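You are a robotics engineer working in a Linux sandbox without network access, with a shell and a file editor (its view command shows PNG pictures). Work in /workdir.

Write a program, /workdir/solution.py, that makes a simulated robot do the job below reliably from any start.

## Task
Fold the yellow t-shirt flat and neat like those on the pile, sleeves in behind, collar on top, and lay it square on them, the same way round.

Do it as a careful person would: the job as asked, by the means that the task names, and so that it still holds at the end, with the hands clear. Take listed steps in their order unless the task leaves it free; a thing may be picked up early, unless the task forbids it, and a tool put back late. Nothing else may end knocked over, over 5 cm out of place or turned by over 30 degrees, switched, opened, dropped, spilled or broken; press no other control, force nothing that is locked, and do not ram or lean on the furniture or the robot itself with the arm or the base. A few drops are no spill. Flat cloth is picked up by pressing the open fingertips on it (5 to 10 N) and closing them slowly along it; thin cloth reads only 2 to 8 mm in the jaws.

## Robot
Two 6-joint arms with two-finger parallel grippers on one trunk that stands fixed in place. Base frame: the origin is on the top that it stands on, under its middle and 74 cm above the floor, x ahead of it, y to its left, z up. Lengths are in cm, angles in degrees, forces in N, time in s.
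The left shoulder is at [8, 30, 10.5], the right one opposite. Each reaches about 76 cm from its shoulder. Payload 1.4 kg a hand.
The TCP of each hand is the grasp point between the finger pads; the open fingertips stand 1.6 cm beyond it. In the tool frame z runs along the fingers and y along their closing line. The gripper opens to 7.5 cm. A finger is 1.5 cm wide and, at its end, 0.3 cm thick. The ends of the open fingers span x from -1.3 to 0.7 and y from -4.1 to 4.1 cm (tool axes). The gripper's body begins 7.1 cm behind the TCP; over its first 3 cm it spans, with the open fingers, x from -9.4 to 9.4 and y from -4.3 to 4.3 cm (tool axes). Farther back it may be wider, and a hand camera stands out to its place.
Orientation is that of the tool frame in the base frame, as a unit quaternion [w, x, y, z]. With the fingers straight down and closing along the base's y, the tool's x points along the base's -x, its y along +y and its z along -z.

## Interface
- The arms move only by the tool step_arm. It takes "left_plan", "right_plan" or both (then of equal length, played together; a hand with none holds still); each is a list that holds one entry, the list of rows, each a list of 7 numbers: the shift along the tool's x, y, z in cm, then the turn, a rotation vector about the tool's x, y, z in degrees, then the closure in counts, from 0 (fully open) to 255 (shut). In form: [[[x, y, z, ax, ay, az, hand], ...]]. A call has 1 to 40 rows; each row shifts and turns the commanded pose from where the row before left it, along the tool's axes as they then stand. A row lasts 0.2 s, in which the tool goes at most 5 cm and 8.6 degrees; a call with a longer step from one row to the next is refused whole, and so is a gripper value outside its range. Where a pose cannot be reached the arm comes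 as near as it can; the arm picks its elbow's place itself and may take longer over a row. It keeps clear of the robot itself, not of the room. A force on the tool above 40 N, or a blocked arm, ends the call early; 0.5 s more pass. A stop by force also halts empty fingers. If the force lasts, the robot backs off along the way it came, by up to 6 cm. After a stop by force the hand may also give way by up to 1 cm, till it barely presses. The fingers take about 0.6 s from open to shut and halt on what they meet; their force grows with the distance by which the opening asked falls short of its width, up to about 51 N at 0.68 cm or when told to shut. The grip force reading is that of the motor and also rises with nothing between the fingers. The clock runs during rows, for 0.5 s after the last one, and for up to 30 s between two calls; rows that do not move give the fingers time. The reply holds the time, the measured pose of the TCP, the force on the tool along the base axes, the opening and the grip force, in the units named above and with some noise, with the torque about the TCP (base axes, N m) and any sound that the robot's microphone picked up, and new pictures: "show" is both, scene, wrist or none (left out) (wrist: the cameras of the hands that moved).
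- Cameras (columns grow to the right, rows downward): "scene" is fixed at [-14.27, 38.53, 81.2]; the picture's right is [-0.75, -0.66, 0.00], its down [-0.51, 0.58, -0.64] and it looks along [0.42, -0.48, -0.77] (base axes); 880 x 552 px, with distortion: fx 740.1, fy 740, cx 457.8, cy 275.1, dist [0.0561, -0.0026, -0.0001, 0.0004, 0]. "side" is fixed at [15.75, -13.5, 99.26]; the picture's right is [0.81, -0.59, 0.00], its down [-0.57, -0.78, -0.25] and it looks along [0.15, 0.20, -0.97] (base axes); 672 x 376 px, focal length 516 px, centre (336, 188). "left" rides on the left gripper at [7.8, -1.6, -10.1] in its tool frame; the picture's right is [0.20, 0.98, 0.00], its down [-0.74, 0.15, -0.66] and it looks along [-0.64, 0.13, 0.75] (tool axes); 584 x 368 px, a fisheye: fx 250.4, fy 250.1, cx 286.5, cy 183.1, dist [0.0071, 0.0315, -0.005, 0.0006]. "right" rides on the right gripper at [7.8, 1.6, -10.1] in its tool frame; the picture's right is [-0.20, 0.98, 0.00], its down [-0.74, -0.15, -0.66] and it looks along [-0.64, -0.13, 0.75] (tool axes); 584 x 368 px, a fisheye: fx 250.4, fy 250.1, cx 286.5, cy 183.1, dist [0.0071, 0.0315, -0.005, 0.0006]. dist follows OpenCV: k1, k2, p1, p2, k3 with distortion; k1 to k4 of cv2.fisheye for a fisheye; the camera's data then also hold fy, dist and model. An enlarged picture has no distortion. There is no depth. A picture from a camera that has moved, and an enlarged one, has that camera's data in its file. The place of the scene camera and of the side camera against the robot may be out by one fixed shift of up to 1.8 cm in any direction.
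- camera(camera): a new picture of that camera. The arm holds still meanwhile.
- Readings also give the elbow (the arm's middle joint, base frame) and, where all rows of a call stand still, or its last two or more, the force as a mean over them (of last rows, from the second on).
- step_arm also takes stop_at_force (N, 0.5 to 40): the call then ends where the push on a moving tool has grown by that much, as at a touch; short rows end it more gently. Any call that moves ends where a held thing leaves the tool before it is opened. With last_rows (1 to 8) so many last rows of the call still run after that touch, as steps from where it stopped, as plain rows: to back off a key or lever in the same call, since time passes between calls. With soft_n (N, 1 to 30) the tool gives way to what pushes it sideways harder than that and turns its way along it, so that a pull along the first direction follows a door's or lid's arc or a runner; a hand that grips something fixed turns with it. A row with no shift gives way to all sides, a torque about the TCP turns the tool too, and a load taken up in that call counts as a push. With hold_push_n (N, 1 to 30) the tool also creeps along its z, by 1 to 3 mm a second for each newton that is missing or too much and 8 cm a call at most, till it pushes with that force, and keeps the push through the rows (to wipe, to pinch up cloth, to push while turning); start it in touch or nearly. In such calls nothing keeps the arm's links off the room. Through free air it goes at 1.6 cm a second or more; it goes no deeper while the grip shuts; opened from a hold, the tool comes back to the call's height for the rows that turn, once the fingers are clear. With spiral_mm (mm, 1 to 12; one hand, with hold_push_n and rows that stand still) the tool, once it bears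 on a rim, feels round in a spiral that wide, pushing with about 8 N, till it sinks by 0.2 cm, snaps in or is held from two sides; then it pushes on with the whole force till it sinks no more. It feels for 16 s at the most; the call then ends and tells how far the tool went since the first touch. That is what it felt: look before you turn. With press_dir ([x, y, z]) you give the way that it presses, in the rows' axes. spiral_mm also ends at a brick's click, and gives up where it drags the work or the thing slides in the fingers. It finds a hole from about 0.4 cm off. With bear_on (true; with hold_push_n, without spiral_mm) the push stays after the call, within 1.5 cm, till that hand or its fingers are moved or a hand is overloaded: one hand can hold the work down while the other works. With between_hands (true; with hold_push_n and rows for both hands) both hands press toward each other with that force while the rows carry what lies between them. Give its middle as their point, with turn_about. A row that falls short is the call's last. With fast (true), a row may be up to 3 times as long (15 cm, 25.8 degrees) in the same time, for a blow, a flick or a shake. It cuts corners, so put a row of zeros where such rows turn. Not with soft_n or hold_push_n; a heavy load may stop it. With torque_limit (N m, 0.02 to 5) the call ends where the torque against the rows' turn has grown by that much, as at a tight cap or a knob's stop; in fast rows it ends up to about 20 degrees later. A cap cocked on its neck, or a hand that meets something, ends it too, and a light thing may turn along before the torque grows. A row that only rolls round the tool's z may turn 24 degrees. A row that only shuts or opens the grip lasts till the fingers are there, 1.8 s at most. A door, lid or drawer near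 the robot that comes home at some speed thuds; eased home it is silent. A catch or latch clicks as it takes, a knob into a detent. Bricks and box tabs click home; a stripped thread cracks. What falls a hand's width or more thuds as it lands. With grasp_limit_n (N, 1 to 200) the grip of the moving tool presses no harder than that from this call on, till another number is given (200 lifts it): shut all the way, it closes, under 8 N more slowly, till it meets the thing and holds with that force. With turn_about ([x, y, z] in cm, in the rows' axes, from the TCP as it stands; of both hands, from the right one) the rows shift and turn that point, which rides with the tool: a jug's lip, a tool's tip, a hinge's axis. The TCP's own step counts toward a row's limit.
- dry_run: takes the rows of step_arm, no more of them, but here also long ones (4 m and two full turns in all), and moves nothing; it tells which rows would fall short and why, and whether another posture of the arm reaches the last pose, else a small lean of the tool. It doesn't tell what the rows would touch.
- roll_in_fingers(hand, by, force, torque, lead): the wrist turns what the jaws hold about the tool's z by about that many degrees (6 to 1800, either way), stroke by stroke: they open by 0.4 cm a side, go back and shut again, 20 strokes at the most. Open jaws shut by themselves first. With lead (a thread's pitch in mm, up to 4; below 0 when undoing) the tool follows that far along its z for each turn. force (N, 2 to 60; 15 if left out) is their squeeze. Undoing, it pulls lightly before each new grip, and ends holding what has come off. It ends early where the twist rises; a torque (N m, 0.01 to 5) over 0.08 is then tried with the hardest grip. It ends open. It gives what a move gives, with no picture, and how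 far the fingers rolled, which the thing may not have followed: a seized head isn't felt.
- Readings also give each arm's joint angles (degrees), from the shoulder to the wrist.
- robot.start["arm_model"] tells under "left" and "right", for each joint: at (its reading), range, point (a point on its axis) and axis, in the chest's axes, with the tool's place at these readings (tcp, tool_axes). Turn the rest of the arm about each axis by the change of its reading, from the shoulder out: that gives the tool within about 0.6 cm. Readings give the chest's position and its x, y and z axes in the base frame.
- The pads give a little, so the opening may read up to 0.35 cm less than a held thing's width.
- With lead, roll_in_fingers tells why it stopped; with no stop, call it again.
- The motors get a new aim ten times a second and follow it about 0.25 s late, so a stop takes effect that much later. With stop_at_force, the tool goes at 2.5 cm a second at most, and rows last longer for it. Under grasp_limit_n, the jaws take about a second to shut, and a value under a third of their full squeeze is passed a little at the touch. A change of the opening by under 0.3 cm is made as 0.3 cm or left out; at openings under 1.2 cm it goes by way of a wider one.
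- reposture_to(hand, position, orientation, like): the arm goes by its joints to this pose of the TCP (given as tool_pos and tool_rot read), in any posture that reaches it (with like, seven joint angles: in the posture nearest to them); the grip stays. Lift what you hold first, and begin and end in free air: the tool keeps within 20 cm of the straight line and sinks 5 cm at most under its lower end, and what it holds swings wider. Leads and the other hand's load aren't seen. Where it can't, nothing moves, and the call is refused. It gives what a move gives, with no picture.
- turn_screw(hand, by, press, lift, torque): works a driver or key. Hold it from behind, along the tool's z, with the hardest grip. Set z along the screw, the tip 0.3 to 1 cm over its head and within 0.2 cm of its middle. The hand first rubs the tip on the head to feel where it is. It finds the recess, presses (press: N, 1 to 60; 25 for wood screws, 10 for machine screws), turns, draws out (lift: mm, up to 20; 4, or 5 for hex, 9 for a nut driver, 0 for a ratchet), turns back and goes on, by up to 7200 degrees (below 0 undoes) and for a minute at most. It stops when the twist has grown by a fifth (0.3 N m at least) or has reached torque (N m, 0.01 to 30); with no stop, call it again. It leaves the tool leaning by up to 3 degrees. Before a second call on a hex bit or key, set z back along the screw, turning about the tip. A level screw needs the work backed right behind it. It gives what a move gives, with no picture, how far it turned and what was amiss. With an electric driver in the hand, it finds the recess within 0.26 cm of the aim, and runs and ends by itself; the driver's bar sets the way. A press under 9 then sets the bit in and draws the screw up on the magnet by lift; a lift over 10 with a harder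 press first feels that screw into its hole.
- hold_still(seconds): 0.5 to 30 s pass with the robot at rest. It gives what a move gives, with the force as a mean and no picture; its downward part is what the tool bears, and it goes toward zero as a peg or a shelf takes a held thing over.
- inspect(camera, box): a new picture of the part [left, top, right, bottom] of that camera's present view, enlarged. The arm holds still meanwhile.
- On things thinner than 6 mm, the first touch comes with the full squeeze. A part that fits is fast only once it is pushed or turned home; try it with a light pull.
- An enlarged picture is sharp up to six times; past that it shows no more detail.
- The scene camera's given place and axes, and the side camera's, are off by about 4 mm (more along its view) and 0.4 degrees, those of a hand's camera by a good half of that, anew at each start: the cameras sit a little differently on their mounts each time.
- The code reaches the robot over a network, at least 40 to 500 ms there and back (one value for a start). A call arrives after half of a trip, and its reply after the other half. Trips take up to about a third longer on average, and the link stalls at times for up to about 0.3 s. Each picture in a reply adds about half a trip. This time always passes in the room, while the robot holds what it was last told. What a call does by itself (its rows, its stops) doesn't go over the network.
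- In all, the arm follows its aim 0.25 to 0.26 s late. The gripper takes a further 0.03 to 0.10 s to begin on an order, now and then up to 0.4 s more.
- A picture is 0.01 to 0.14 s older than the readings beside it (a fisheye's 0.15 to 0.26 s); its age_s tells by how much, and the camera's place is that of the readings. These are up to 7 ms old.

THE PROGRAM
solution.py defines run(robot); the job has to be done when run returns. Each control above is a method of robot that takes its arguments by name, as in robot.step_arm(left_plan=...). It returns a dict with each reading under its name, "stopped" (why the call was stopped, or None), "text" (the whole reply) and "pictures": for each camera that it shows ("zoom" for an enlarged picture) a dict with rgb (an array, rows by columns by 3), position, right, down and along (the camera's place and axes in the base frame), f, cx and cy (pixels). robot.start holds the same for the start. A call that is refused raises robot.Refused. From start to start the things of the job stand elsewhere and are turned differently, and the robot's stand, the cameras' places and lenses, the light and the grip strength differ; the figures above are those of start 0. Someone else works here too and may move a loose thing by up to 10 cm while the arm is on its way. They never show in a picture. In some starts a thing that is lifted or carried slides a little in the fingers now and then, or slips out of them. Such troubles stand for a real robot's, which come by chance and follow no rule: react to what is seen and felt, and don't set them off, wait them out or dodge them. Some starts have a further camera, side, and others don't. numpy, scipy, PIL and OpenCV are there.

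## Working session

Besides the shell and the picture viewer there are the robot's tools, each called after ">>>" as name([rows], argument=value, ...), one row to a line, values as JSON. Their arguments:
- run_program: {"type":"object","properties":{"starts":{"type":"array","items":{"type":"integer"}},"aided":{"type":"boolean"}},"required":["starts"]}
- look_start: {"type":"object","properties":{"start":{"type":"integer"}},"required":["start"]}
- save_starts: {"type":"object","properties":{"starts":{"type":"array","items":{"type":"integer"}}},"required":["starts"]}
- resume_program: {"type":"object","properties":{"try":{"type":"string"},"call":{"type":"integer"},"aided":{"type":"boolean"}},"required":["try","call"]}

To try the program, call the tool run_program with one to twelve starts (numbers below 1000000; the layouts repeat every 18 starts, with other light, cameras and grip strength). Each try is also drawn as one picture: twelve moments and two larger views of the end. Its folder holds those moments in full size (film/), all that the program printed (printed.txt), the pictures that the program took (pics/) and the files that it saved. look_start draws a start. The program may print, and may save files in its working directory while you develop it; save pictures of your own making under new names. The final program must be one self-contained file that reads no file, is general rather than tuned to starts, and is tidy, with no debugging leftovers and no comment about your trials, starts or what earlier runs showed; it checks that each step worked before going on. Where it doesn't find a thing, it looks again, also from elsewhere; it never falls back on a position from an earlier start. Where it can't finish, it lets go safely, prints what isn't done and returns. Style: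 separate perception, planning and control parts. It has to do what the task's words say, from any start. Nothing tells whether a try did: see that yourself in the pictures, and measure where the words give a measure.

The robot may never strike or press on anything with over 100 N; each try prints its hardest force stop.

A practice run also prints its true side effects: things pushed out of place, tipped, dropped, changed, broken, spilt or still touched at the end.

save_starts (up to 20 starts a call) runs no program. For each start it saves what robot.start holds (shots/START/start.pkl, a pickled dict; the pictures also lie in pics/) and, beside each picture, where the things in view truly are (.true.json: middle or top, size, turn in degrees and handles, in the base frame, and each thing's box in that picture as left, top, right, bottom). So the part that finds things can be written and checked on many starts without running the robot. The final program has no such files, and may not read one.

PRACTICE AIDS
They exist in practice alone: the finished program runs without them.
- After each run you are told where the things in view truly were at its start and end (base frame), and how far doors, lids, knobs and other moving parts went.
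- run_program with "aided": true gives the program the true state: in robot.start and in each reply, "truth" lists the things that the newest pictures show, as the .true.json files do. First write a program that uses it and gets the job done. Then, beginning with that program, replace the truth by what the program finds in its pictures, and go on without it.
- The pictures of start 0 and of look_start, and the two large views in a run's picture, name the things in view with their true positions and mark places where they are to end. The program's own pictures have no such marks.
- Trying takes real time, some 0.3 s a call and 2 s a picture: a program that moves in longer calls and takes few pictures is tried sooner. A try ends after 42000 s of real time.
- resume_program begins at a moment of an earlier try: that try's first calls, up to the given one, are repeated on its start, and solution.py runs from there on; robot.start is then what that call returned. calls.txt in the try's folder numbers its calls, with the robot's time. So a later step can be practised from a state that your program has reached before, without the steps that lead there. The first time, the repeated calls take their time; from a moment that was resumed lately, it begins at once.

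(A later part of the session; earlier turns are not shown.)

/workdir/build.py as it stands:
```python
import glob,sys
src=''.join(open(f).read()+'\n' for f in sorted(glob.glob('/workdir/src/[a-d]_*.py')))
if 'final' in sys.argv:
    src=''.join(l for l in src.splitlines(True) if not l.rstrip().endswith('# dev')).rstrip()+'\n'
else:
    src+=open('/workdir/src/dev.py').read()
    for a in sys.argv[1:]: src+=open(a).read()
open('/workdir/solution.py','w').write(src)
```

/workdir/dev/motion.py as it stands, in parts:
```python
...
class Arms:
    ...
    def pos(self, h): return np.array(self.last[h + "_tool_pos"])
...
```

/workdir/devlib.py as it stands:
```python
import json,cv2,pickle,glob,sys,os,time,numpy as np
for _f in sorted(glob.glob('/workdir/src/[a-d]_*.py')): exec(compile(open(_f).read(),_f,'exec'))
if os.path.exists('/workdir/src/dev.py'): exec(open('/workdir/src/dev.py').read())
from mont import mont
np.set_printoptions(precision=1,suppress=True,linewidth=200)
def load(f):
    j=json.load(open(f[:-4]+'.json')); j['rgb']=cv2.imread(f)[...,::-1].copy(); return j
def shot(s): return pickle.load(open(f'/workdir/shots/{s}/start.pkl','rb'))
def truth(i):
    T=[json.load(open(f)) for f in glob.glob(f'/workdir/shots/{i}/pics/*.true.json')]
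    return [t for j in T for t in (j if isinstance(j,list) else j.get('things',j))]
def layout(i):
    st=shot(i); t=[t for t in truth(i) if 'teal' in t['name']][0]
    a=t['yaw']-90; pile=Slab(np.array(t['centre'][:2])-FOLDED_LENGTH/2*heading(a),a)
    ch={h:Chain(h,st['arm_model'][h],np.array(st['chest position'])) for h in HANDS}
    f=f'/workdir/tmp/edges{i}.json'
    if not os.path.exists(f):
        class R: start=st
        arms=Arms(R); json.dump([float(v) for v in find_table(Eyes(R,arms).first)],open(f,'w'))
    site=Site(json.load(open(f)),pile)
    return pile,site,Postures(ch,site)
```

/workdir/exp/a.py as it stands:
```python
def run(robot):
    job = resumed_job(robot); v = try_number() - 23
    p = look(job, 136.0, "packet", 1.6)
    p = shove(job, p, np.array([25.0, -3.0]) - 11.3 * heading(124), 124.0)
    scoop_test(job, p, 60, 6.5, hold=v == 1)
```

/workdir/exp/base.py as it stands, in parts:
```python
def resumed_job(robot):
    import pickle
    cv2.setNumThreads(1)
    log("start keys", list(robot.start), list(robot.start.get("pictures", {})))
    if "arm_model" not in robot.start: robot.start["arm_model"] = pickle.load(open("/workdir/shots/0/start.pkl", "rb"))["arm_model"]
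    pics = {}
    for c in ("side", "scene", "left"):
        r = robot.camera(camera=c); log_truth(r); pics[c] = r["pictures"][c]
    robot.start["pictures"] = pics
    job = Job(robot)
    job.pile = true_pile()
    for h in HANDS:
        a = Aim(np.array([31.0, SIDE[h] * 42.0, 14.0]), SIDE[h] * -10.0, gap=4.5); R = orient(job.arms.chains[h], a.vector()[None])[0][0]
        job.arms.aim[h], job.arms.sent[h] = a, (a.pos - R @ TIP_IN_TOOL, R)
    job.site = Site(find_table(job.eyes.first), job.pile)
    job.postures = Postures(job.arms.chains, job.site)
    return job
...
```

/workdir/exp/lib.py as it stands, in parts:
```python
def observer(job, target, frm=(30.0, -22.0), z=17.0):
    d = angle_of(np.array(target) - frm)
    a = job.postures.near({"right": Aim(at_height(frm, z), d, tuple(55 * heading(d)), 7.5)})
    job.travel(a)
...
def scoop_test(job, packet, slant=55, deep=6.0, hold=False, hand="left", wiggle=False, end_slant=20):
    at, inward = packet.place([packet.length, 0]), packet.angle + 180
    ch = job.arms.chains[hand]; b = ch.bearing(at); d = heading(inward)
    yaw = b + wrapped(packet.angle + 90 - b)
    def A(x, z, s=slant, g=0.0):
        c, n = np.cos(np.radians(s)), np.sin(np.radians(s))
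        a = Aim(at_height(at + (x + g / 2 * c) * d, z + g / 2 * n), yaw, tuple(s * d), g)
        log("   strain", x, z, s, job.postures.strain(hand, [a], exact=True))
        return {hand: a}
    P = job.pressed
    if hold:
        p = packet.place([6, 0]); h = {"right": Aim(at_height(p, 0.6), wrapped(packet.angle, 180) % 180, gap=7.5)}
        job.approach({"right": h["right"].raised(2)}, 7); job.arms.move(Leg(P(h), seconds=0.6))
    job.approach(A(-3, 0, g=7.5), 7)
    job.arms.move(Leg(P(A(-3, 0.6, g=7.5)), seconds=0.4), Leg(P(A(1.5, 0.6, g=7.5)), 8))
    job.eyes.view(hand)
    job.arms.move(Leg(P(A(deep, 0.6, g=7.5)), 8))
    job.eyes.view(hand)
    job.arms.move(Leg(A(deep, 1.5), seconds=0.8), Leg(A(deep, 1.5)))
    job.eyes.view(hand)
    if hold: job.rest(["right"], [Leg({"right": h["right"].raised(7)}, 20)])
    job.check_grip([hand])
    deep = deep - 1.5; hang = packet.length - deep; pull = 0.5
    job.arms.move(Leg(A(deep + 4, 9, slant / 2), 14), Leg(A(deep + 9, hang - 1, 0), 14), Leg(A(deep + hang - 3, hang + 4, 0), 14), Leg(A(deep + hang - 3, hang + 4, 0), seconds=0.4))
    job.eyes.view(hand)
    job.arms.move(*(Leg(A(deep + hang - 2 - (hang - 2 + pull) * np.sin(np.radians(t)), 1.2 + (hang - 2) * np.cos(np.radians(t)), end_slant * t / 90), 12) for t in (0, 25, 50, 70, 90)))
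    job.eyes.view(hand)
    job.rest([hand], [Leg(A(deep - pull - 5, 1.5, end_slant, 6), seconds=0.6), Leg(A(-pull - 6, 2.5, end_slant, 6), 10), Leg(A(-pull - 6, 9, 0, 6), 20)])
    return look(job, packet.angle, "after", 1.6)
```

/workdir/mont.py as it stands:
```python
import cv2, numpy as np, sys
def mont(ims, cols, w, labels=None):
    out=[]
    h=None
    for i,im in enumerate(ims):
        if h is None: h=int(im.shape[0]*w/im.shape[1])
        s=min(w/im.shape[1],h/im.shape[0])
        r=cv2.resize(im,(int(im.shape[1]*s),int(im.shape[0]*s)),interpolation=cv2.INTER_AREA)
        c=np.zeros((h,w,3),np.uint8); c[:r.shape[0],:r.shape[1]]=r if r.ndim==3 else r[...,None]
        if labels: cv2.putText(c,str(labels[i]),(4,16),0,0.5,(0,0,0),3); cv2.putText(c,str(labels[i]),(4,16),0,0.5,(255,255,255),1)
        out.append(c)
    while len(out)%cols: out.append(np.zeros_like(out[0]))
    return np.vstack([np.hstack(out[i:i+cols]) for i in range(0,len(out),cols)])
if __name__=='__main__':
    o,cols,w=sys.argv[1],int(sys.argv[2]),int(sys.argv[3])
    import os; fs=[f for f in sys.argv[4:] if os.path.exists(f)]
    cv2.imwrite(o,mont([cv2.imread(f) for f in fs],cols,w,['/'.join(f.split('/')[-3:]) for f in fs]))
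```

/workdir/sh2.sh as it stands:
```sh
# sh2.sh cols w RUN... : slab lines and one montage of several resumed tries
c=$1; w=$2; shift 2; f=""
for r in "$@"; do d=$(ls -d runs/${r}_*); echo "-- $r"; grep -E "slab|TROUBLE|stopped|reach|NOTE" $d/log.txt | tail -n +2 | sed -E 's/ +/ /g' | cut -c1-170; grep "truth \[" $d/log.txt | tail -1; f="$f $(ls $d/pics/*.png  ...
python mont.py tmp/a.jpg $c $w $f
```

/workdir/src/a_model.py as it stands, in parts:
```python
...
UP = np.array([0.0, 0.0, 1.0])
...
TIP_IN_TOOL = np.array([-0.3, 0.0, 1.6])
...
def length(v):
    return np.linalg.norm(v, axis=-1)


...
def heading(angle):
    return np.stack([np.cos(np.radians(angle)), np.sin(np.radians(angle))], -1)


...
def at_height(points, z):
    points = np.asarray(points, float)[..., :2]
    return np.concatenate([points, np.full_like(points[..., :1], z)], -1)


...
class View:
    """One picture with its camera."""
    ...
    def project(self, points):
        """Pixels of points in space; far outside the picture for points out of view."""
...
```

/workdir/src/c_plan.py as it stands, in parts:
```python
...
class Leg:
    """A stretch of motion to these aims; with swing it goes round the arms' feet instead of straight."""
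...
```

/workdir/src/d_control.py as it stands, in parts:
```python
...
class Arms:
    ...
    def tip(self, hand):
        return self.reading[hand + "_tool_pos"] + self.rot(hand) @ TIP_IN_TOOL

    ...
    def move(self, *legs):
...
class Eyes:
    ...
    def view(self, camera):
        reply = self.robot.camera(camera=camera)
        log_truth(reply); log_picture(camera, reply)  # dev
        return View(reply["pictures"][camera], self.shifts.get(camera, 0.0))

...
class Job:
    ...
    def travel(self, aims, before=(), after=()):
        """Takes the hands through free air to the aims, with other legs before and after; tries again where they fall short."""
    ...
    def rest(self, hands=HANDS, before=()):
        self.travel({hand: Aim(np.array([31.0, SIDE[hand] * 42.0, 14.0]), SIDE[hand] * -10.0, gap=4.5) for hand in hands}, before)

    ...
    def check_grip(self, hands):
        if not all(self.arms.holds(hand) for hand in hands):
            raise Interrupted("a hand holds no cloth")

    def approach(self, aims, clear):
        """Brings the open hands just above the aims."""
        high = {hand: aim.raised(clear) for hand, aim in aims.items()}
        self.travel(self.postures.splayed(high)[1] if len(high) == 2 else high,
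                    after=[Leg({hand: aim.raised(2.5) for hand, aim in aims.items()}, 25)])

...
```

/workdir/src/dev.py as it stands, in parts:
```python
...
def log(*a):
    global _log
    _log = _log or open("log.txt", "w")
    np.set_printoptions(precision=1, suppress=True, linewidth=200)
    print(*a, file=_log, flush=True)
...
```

```bash
cd /workdir && bash sh2.sh 4 400 023; grep -E "aim" runs/023_start26/log.txt | cut -c1-150
```

```text
-- 023
 slab [38.9 -6.4] 137.9 packet 15.6x20.9 tp2.9 sk-0.1 ov1.9 f0.88 c3.0
t=137.9 rows 7 sim 2.8 real 20 stopped in row 4 (left hand): the force on the tool passed its limit at 143 N (the readings are from after the stop); the commanded pose is
      truth [[38.7, -2.7, 0.8], [25.8, -7.9, 0.2], [34.0, -2.3, 0.6], [32.4, -6.8, 0.3]] neck [32.9, -11.1, 0.2] open 0.3 top 3.9
    left aim [ 33.1  -1.2   5.9 -42.    0.    0.    7.5] err [10.5  6.7 -5. ] w 6.6 F [-4.8, 1.8, -1.0]Traceback (most recent call last):
  File "/workdir/mont.py", line 17, in <module>
    cv2.imwrite(o,mont([cv2.imread(f) for f in fs],cols,w,['/'.join(f.split('/')[-3:]) for f in fs]))
                  ~~~~^^^^^^^^^^^^^^^^^^^^^^^^^^^^^^^^^^^^^^^^^^^^^^^^^^^^^^^^^^^^^^^^^^^^^^^^^^^^^^
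  File "/workdir/mont.py", line 13, in mont
    return np.vstack([np.hstack(out[i:i+cols]) for i in range(0,len(out),cols)])
           ~~~~~~~~~^^^^^^^^^^^^^^^^^^^^^^^^^^^^^^^^^^^^^^^^^^^^^^^^^^^^^^^^^^^^
    return _nx.concatenate(arrs, 0, dtype=dtype, casting=casting)
           ~~~~~~~~~~~~~~~^^^^^^^^^^^^^^^^^^^^^^^^^^^^^^^^^^^^^^^
ValueError: need at least one array to concatenate
```

View /workdir/tmp/a.jpg

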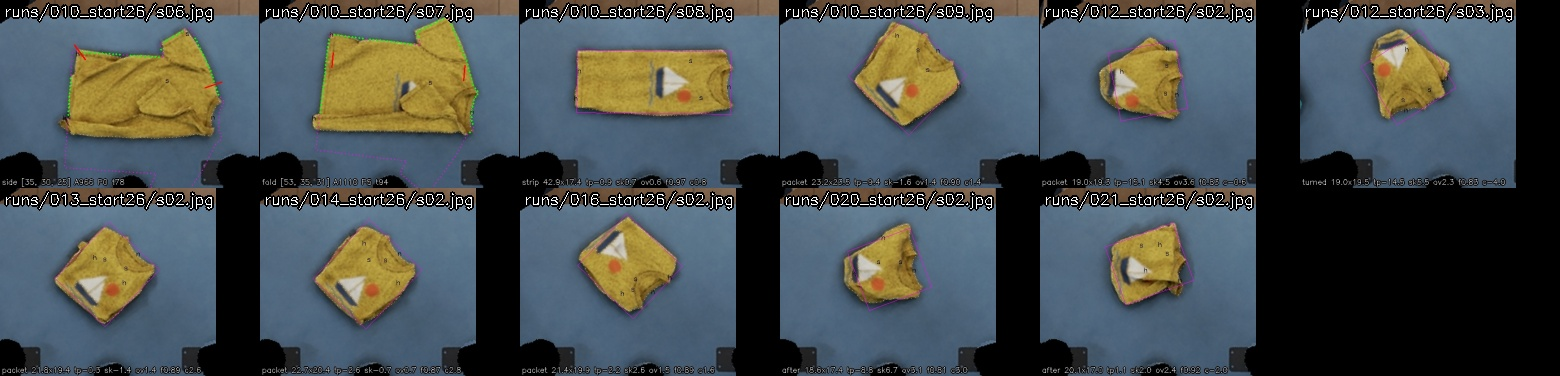

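```bash
cd /workdir && python - <<'EOF'
s=open('exp/base.py').read()
s=s.replace("        job.arms.aim[h], job.arms.sent[h] = a, (a.pos - R @ TIP_IN_TOOL, R)","        if length(job.arms.tip(h) - a.pos) < 2: job.arms.aim[h], job.arms.sent[h] = a, (a.pos - R @ TIP_IN_TOOL, R)")
open('exp/base.py','w').write(s)
EOF
sed -i 's/try_number() - 23/try_number() - 24/' exp/a.py; python build.py exp/base.py exp/lib.py exp/a.py && TRY=25 python fake.py 8 /workdir/runs/014_start26/s02.npz,/workdir/runs/014_start26/s02.npz 2>&1 | tail
```

```text
t 10.2 left STAND [21. 10.  6.] 0.9
t 12.6 left REACH [21. 10.  3.] -2.0
t 12.6 left STAND [21. 10.  3.] -1.2
t 14.2 ARMS row 3 0.9
```

>>> resume_program(try="014_start26", call=82, aided=true)

```text
start 26: the program crashed; ended at 151 s after 12 calls; force stops 1, the hardest at 55 N; side effects: none; picture: runs/024_start26/film.png
truly, at the start (base frame, cm): yellow t-shirt middle [21.7, 1.7, 3.6], its own corners (two of the hem, then the upper outer ends) [[22.6, 2.3, 2.4], [22.3, 3.1, 0.1], [18.5, -1.9, 0.1], [22.9, 11.9, 0.1]], the middle of its top edge [15.6, 5.2, 0.5], 18% lying open; folded teal t-shirt middle [29.6, 50.5, 3.1], turned 111.0 degrees; folded red t-shirt middle [29.4, 51.2, 1.0], turned 108.0 degrees
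truly, at the end (base frame, cm): yellow t-shirt middle [30.6, -8.3, 1.2], its own corners (two of the hem, then the upper outer ends) [[40.0, -10.0, 0.8], [27.6, -17.7, 0.2], [35.4, -10.8, 0.6], [34.7, -15.2, 0.2]], the middle of its top edge [35.8, -19.4, 0.2], 32% lying open
Traceback (most recent call last):
  File "solution.py", line 1560, in run
    scoop_test(job, p, 60, 6.5, hold=v == 1)
    ~~~~~~~~~~^^^^^^^^^^^^^^^^^^^^^^^^^^^^^^
  File "solution.py", line 1541, in scoop_test
    job.arms.move(Leg(P(A(-3, 0.6, g=7.5)), seconds=0.4), Leg(P(A(1.5, 0.6, g=7.5)), 8))
    ~~~~~~~~~~~~~^^^^^^^^^^^^^^^^^^^^^^^^^^^^^^^^^^^^^^^^^^^^^^^^^^^^^^^^^^^^^^^^^^^^^^^
  File "solution.py", line 1040, in move
    raise Interrupted(self.reading["stopped"]) if self.reading["stopped"] else FellShort("a pose was out of reach")
<run_path>.Interrupted: stopped in row 3 (left hand): the force on the tool passed its limit at 55 N (the readings are from after the stop); the commanded pose is now the measured one
```

```bash
cd /workdir && bash sh2.sh 4 400 024; grep -E "aim" runs/024_start26/log.txt | cut -c1-150
```

```text
-- 024
 slab [38.3 -6.7] 136.0 packet 22.7x20.4 tp-2.8 sk-0.8 ov0.6 f0.87 c2.8
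 slab [ 38.2 -18.7] 127.5 shoved 23.2x20.4 tp-3.0 sk0.0 ov0.7 f0.92 c2.2
t=150.9 rows 5 sim 1.2 real 1 stopped in row 3 (left hand): the force on the tool passed its limit at 55 N (the readings are from after the stop); the commanded pose is n
      truth [[40.0, -10.0, 0.8], [27.6, -17.7, 0.2], [35.4, -10.8, 0.6], [34.7, -15.2, 0.2]] neck [35.8, -19.4, 0.2] open 0.32 top 3.9
    left aim [ 30.2   1.2   5.9 -44.    0.    0.    7.5] err [-0.7 -0.1  1.1] w 7.48 F [-1.1, 0.5, 0.9]
    left aim [ 31.3 -12.4  -1.1 -56.    0.    0.    7.5] err [-0.4  1.6  2.4] w 7.48 F [-2.9, 7.1, 4.2]
    left aim [ 31.   42.   14.  -10.    0.    0.    4.5] err [-0.1  0.1 -0.1] w 4.47 F [3.4, 1.6, 2.0]
    left aim [  23.4    0.6    5.7 -142.5   36.5  -47.6    7.5] err [-0.7 -0.2 -0.1] w 7.48 F [-1.9, 0.5, 1.4]
    left aim [  26.2   -3.     2.3 -142.5   36.5  -47.6    7.5] err [-2.3  2.9  3.2] w 7.44 F [-9.5, 6.5, 7.9]
```

View /workdir/tmp/a.jpg

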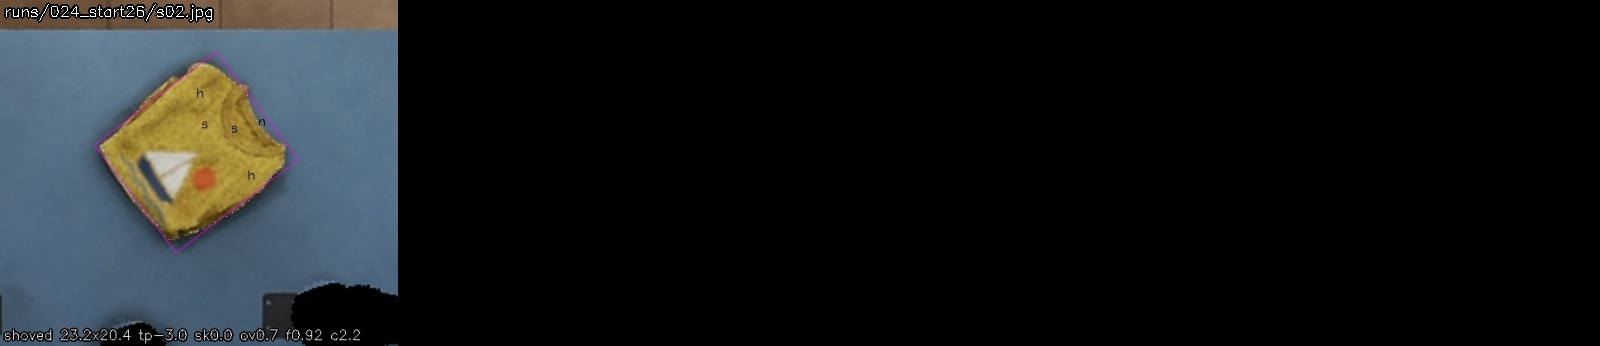

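```bash
cd /workdir && python - <<'EOF'
s=open('exp/lib.py').read()
s=s.replace("""    job.arms.move(Leg(P(A(-3, 0.6, g=7.5)), seconds=0.4), Leg(P(A(1.5, 0.6, g=7.5)), 8))
    job.eyes.view(hand)
    job.arms.move(Leg(P(A(deep, 0.6, g=7.5)), 8))
""","""    job.arms.move(Leg(A(-3, -0.5, g=7.5), seconds=1.0))
    z0 = job.arms.tip(hand)[2] - A(-3, 0, g=7.5)[hand].pos[2]; log("NOTE z0", z0)
    job.arms.move(Leg(A(-3, z0 + 0.2, g=7.5)), Leg(A(2, z0 + 0.2, g=7.5), 6))
    job.eyes.view(hand)
    job.arms.move(Leg(A(deep, z0 + 0.2, g=7.5), 6))
""")
open('exp/lib.py','w').write(s)
EOF
sed -i 's/try_number() - 24/try_number() - 25/' exp/a.py; python build.py exp/base.py exp/lib.py exp/a.py
```

```text
(no output)
```

>>> resume_program(try="014_start26", call=82, aided=true)

```text
start 26: the program crashed; ended at 150 s after 11 calls; force stops 1, the hardest at 84 N; side effects: none; picture: runs/025_start26/film.png
truly, at the start (base frame, cm): yellow t-shirt middle [21.7, 1.7, 3.6], its own corners (two of the hem, then the upper outer ends) [[22.6, 2.3, 2.4], [22.3, 3.1, 0.1], [18.5, -1.9, 0.1], [22.9, 11.9, 0.1]], the middle of its top edge [15.6, 5.2, 0.5], 18% lying open; folded teal t-shirt middle [29.6, 50.5, 3.1], turned 111.0 degrees; folded red t-shirt middle [29.4, 51.2, 1.0], turned 108.0 degrees
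truly, at the end (base frame, cm): yellow t-shirt middle [30.5, -8.4, 1.2], its own corners (two of the hem, then the upper outer ends) [[40.0, -10.2, 0.8], [27.6, -17.9, 0.2], [35.4, -11.0, 0.6], [34.6, -15.4, 0.2]], the middle of its top edge [35.8, -19.5, 0.2], 32% lying open
Traceback (most recent call last):
  File "solution.py", line 1562, in run
    scoop_test(job, p, 60, 6.5, hold=v == 1)
    ~~~~~~~~~~^^^^^^^^^^^^^^^^^^^^^^^^^^^^^^
  File "solution.py", line 1540, in scoop_test
    job.approach(A(-3, 0, g=7.5), 7)
    ~~~~~~~~~~~~^^^^^^^^^^^^^^^^^^^^
  File "solution.py", line 1132, in approach
    self.travel(self.postures.splayed(high)[1] if len(high) == 2 else high,
    ~~~~~~~~~~~^^^^^^^^^^^^^^^^^^^^^^^^^^^^^^^^^^^^^^^^^^^^^^^^^^^^^^^^^^^^
  File "solution.py", line 1077, in travel
    return self.arms.move(*before, *self.postures.route(starts, aims), *after)
           ~~~~~~~~~~~~~~^^^^^^^^^^^^^^^^^^^^^^^^^^^^^^^^^^^^^^^^^^^^^^^^^^^^^
  File "solution.py", line 1040, in move
    raise Interrupted(self.reading["stopped"]) if self.reading["stopped"] else FellShort("a pose was out of reach")
<run_path>.Interrupted: stopped in row 9 (left hand): the force on the tool passed its limit at 84 N (the readings are from after the stop); the commanded pose is now the measured one
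```

```bash
cd /workdir && bash sh2.sh 4 400 025; grep -E "aim" runs/025_start26/log.txt | cut -c1-150
```

```text
-- 025
 slab [38.3 -6.7] 136.0 packet 22.7x20.4 tp-2.8 sk-0.8 ov0.6 f0.87 c2.8
 slab [ 38.2 -18.8] 127.7 shoved 23.1x20.4 tp-2.7 sk-0.0 ov0.8 f0.93 c2.4
t=149.9 rows 9 sim 3.3 real 2 stopped in row 9 (left hand): the force on the tool passed its limit at 84 N (the readings are from after the stop); the commanded pose is n
      truth [[40.0, -10.2, 0.8], [27.6, -17.9, 0.2], [35.4, -11.0, 0.6], [34.6, -15.4, 0.2]] neck [35.8, -19.5, 0.2] open 0.32 top 3.9
    left aim [ 30.2   1.2   5.9 -44.    0.    0.    7.5] err [-0.7 -0.1  1.1] w 7.48 F [-1.0, 0.4, 0.8]
    left aim [ 31.3 -12.4  -1.1 -56.    0.    0.    7.5] err [-0.4  1.4  2.5] w 7.46 F [-2.7, 6.8, 4.3]
    left aim [ 31.   42.   14.  -10.    0.    0.    4.5] err [-0.1  0.1 -0.1] w 4.47 F [3.0, 1.7, 1.5]
    left aim [  23.4    0.4    5.7 -142.3   36.7  -47.5    7.5] err [-0.7  0.1 -0.4] w 7.48 F [0.5, -0.7, -1.7]
```

View /workdir/tmp/a.jpg

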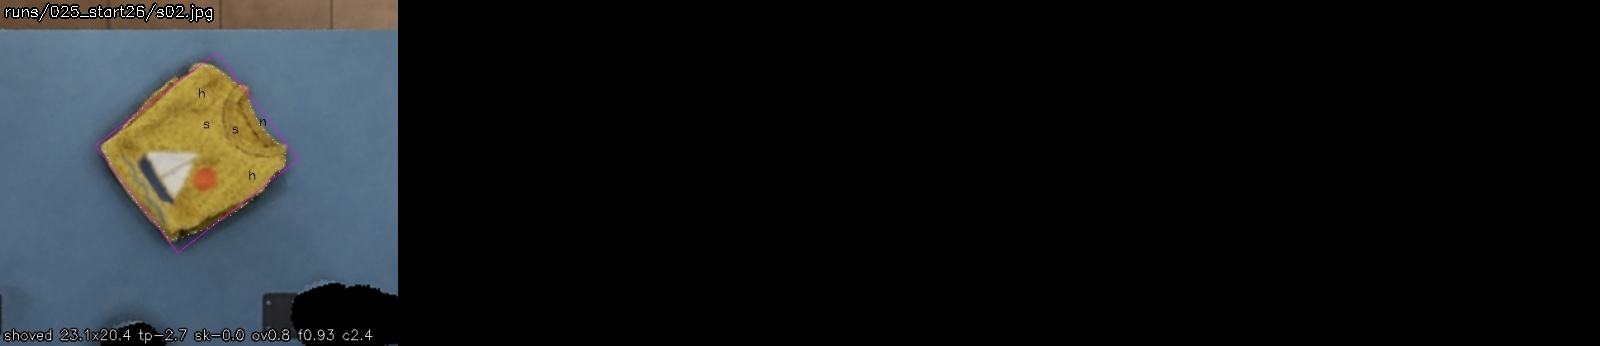

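```bash
cd /workdir && ls runs/025_start26/film; python - <<'EOF'
import cv2
im=cv2.imread('/workdir/runs/025_start26/film.png'); print(im.shape); h=im.shape[0]
cv2.imwrite('/workdir/tmp/a.jpg', im[int(h*0.56):])
EOF
```

```text
00_135s.png
01_135s.png
02_138s.png
03_138s.png
04_139s.png
05_139s.png
06_147s.png
07_147s.png
08_147s.png
09_147s.png
10_150s.png
11_150s.png
(1000, 1280, 3)
```

View /workdir/tmp/a.jpg

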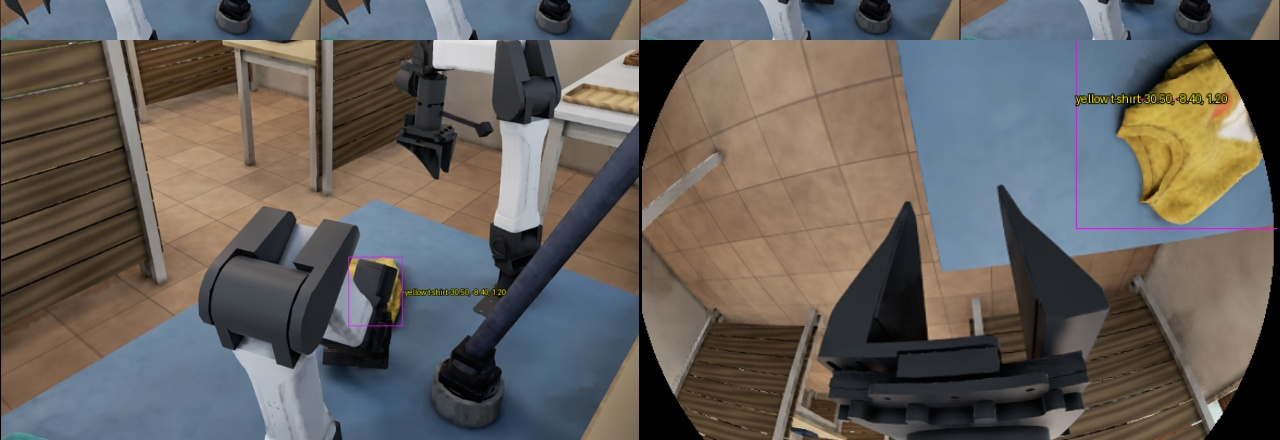

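```bash
cd /workdir && python - <<'EOF'
s=open('exp/lib.py').read()
s=s.replace("""    job.approach(A(-3, 0, g=7.5), 7)
    job.arms.move(Leg(A(-3, -0.5, g=7.5), seconds=1.0))
""","""    job.travel(A(-3, 9, g=7.5), after=[Leg(A(-3, 9, g=7.5)), Leg(A(-3, 4, g=7.5), 10)])
    for z in (2.5, 1.5, 0.5, -0.5):
        job.arms.move(Leg(A(-3, z, g=7.5), 2.5))
        if job.arms.tip(hand)[2] - job.arms.aim[hand].pos[2] > 1.2: break
    job.eyes.view("right")
""")
s=s.replace("""    if hold:
        p =""","""    if not hold: observer(job, at, (17.0, -13.0), 9.0)
    if hold:
        p =""")
open('exp/lib.py','w').write(s)
EOF
sed -i 's/try_number() - 25/try_number() - 26/' exp/a.py; python build.py exp/base.py exp/lib.py exp/a.py;  TRY=26 python fake.py 8 /workdir/runs/025_start26/s02.npz,/workdir/runs/025_start26/s02.npz 2>&1 | tail
```

```text
t 19.4 ARMS row 2 -2.0
t 22.4 ARMS row 11 -1.7
t 26.2 ARMS row 8 -1.4
```

```bash
cd /workdir && python - <<'EOF'
s=open('exp/lib.py').read()
s=s.replace("""    job.check_grip([hand])
    deep = deep - 1.5""","""    else: job.eyes.view("right"); job.rest(["right"])
    job.check_grip([hand])
    deep = deep - 1.5""")
open('exp/lib.py','w').write(s)
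EOF
python build.py exp/base.py exp/lib.py exp/a.py;  TRY=26 python fake.py 8 /workdir/runs/025_start26/s02.npz,/workdir/runs/025_start26/s02.npz 2>&1 | tail
```

```text
(no output)
```

>>> resume_program(try="014_start26", call=82, aided=true)

```text
start 26: the program ran to its end; ended at 174 s after 31 calls; force stops 0; side effects: none; picture: runs/026_start26/film.png
truly, at the start (base frame, cm): yellow t-shirt middle [21.7, 1.7, 3.6], its own corners (two of the hem, then the upper outer ends) [[22.6, 2.3, 2.4], [22.3, 3.1, 0.1], [18.5, -1.9, 0.1], [22.9, 11.9, 0.1]], the middle of its top edge [15.6, 5.2, 0.5], 18% lying open; folded teal t-shirt middle [29.6, 50.5, 3.1], turned 111.0 degrees; folded red t-shirt middle [29.4, 51.2, 1.0], turned 108.0 degrees
truly, at the end (base frame, cm): yellow t-shirt middle [31.2, -5.7, 1.5], its own corners (two of the hem, then the upper outer ends) [[38.5, -7.4, 0.9], [29.4, -17.4, 0.2], [36.5, -7.3, 1.2], [35.5, -11.4, 0.3]], the middle of its top edge [37.7, -16.2, 0.2], 30% lying open; folded teal t-shirt middle [29.6, 50.5, 3.1], turned 111.0 degrees; sun cap middle [-8.0, 59.0, 4.7], turned 160.0 degrees
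```

```bash
cd /workdir && bash sh2.sh 4 400 026; grep -E "left aim" runs/026_start26/log.txt | tail -n +4 | cut -c1-150
```

```text
-- 026
 slab [38.3 -6.7] 136.0 packet 22.7x20.4 tp-2.8 sk-0.8 ov0.6 f0.87 c2.8
 slab [ 38.4 -18.3] 127.9 shoved 23.2x20.6 tp-3.7 sk-0.4 ov0.6 f0.92 c2.6
NOTE z0 2.25459366211513
 slab [ 39.7 -15.3] 133.3 after 22.5x20.0 tp-4.3 sk0.2 ov0.7 f0.87 c2.2
      truth [[38.5, -7.4, 0.9], [29.4, -17.4, 0.2], [36.5, -7.3, 1.2], [35.5, -11.4, 0.3]] neck [37.7, -16.2, 0.2] open 0.3 top 4.1
    left aim [  23.5    0.9    7.2 -142.1   36.8  -47.4    7.5] err [-0.3  0.1 -0. ] w 7.48 F [0.5, 0.4, 1.9]
    left aim [  23.5    0.9    5.7 -142.1   36.8  -47.4    7.5] err [-0.2 -0.3  0.6] w 7.48 F [0.7, -0.2, 2.1]
    left aim [  23.5    0.9    4.7 -142.1   36.8  -47.4    7.5] err [-0.2 -0.3  0.7] w 7.48 F [-8.1, 6.9, 10.7]
    left aim [  23.5    0.9    3.7 -142.1   36.8  -47.4    7.5] err [-0.1 -0.5  1.8] w 7.46 F [-8.8, 7.3, 12.1]
    left aim [  26.5   -3.     5.7 -142.1   36.8  -47.4    7.5] err [-0.4  0.4  0. ] w 7.48 F [-1.6, 2.2, -0.2]
    left aim [  29.3   -6.6    5.7 -142.1   36.8  -47.4    7.5] err [-0.4  0.3  0.2] w 7.48 F [-1.9, 3.1, 0.7]
    left aim [  28.2   -5.1    1.5 -142.1   36.8  -47.4    0. ] err [ 0.2 -0.8  1.8] w 0.46 F [-1.3, 1.4, 3.4]
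    left aim [  36.6  -15.9   22.2 -142.1    0.    -0.     0. ] err [-0.7 -0.  -0.7] w 0.44 F [0.2, -3.4, 1.7]
    left aim [  26.9   -3.5    1.2 -142.1   12.3  -15.8    0. ] err [0.2 0.2 1. ] w 0.44 F [0.7, -1.2, 5.4]
    left aim [ 31.   42.   14.  -10.    0.    0.    4.5] err [-0.2  0.3 -0.5] w 4.49 F [0.4, 0.6, -0.3]
```

View /workdir/tmp/a.jpg

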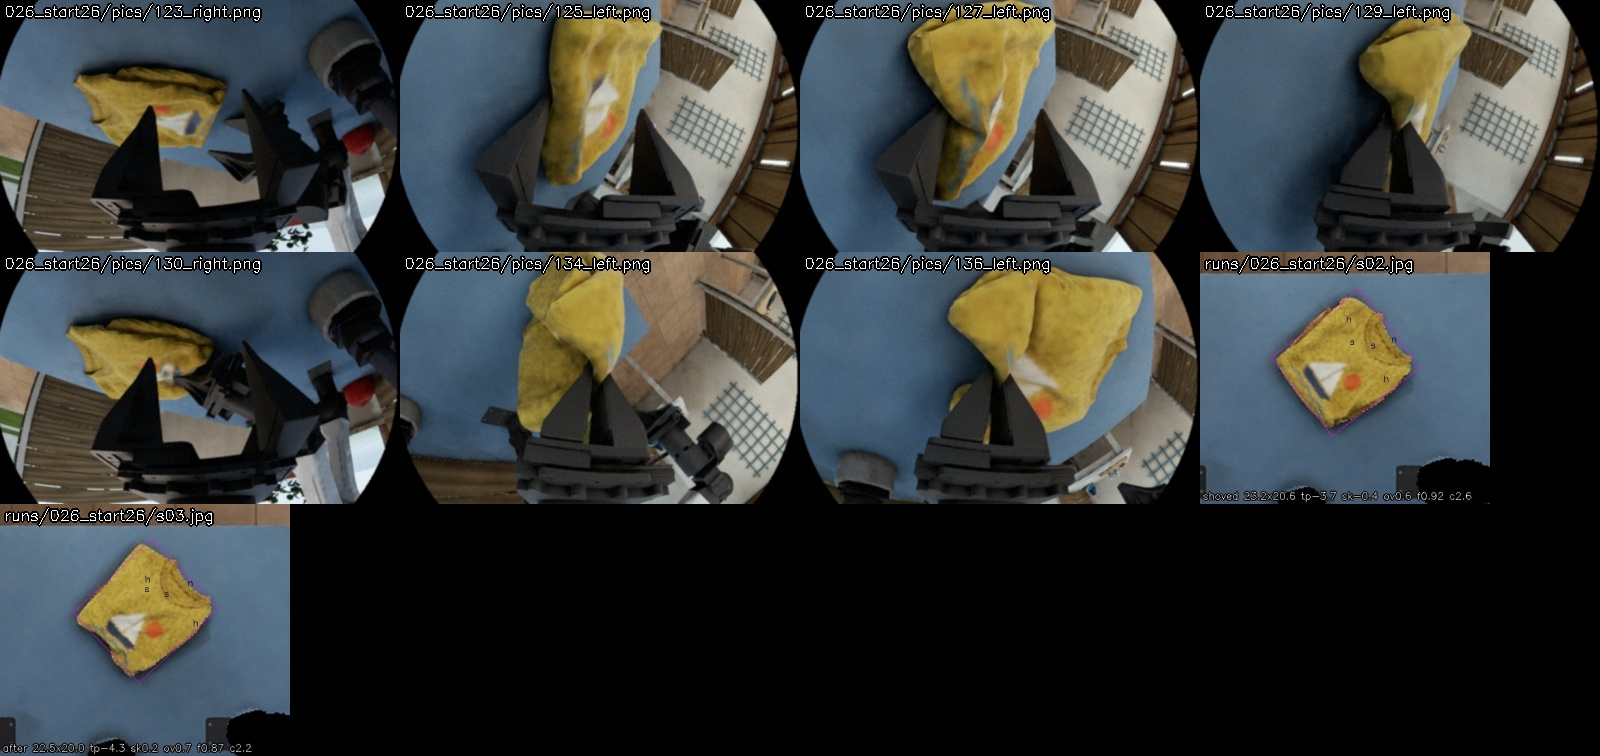

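```bash
cd /workdir && cat > tmp/e.py <<'EOF'
exec(open('/workdir/devlib.py').read())
p=load('runs/026_start26/pics/123_right.png'); v=View(p)
im=cv2.resize(np.clip((p['rgb'][...,::-1]/255.)**0.6*255,0,255).astype(np.uint8),None,fx=4,fy=4,interpolation=cv2.INTER_CUBIC)
c=np.array([23.4,0.4,5.5]); d=at_height(heading(127.9+180),0); s=np.radians(60)
for k,col in((-1,(0,0,255)),(1,(0,255,0))):
    t=c+k*3.75*(np.cos(s)*d+np.sin(s)*UP)
    cv2.circle(im,tuple(np.rint(v.project(t)*4).astype(int).tolist()),4,col,-1)
    if k<0: cv2.circle(im,tuple(np.rint(v.project(t*[1,1,0])*4).astype(int).tolist()),4,(255,0,255),-1)
p2=cv2.imread('runs/026_start26/pics/125_left.png'); p2=np.clip((p2/255.)**0.6*255,0,255).astype(np.uint8)
a=im[380:1180,1200:2336]; b=cv2.resize(p2[100:368,60:260],None,fx=800/268,fy=800/268)
cv2.imwrite('tmp/a.jpg',cv2.resize(np.hstack([a,b[:800]]),None,fx=.7,fy=.7))
EOF
python tmp/e.py
```

```text
(no output)
```

View /workdir/tmp/a.jpg

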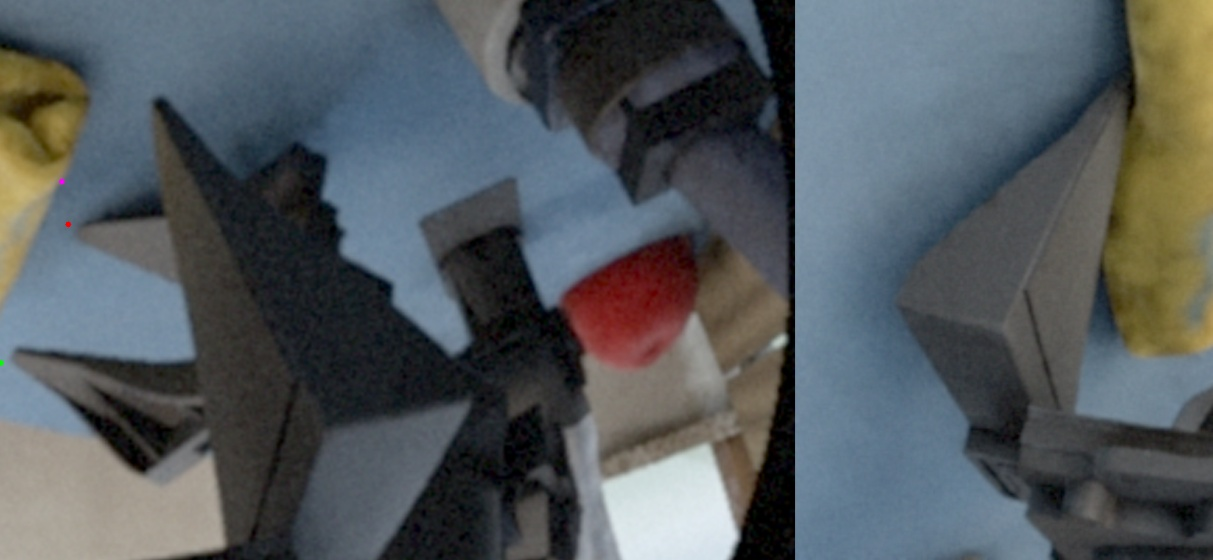

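```bash
cd /workdir && cat rows.py; grep -E "truth \[|slab" runs/013_start26/log.txt | cut -c1-140 | awk 'NR<=2||NR%2==1' | head -9; python rows.py 017 strip,packet 260
```

```text
"""rows.py RUN tag,tag,... w [starts]: one row per start with the last sketch of each tag"""
import sys,glob,re,cv2,numpy as np
from mont import mont
tags=sys.argv[2].split(','); ims=[];L=[]
for d in sorted(glob.glob(f'runs/{sys.argv[1]}_*start*'),key=lambda d:int(d.split('start')[1].split('_')[0])):
    s=d.split('start')[1]
    if len(sys.argv)>4 and s not in sys.argv[4].split(','): continue
    ls=[l for l in open(d+'/log.txt') if l.startswith('==')]
    row=[([l[3:6] for l in ls if l[7:].startswith(t)] or [None])[-1] for t in tags]
    if not any(row[1:]): continue
    for r in row:
        im=cv2.imread(f'{d}/{r}.jpg') if r else np.zeros((400,400,3),np.uint8)
        if im.shape[1]>1.2*im.shape[0]: k=(im.shape[1]-im.shape[0])//2; im=im[:,k:-k]
        ims.append(im); L.append(f'{s} {r}')
cv2.imwrite('tmp/a.jpg',mont(ims,len(tags)*(2 if len(tags)<5 else 1),int(sys.argv[3]),L),[1,90])
      truth [[34.4, 19.7, 0.2], [26.7, 20.8, 0.2], [37.2, -11.4, 0.1], [27.0, -14.2, 0.8]] neck [30.0, -22.0, 0.2] open 0.51 top 2.4
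   slab [ 31.  -22.7] 89.3 strip 42.9x17.4 tp-1.1 sk0.6 ov0.6 f0.97 c0.6
      truth [[35.2, 17.9, 0.2], [26.1, 18.4, 0.2], [37.4, -9.6, 0.1], [27.1, -11.9, 0.8]] neck [29.5, -19.6, 0.2] open 0.45 top 4.1
      truth [[35.3, -0.4, 0.2], [28.3, -7.3, 0.2], [40.0, -5.4, 3.2], [35.0, -11.0, 1.5]] neck [36.8, -17.6, 0.2] open 0.21 top 18.4
      truth [[35.5, 2.0, 0.2], [28.0, -5.9, 0.2], [35.5, -1.4, 1.5], [32.9, -7.0, 0.7]] neck [37.4, -12.2, 0.2] open 0.2 top 16.6
      truth [[34.7, 5.0, 0.1], [27.7, -3.3, 0.1], [34.2, 2.1, 1.4], [31.8, -3.7, 1.3]] neck [35.4, -7.1, 0.2] open 0.28 top 4.1
   slab [38.1 -6.3] 136.1 packet 21.8x19.4 tp-0.3 sk-1.4 ov1.4 f0.89 c2.6
```

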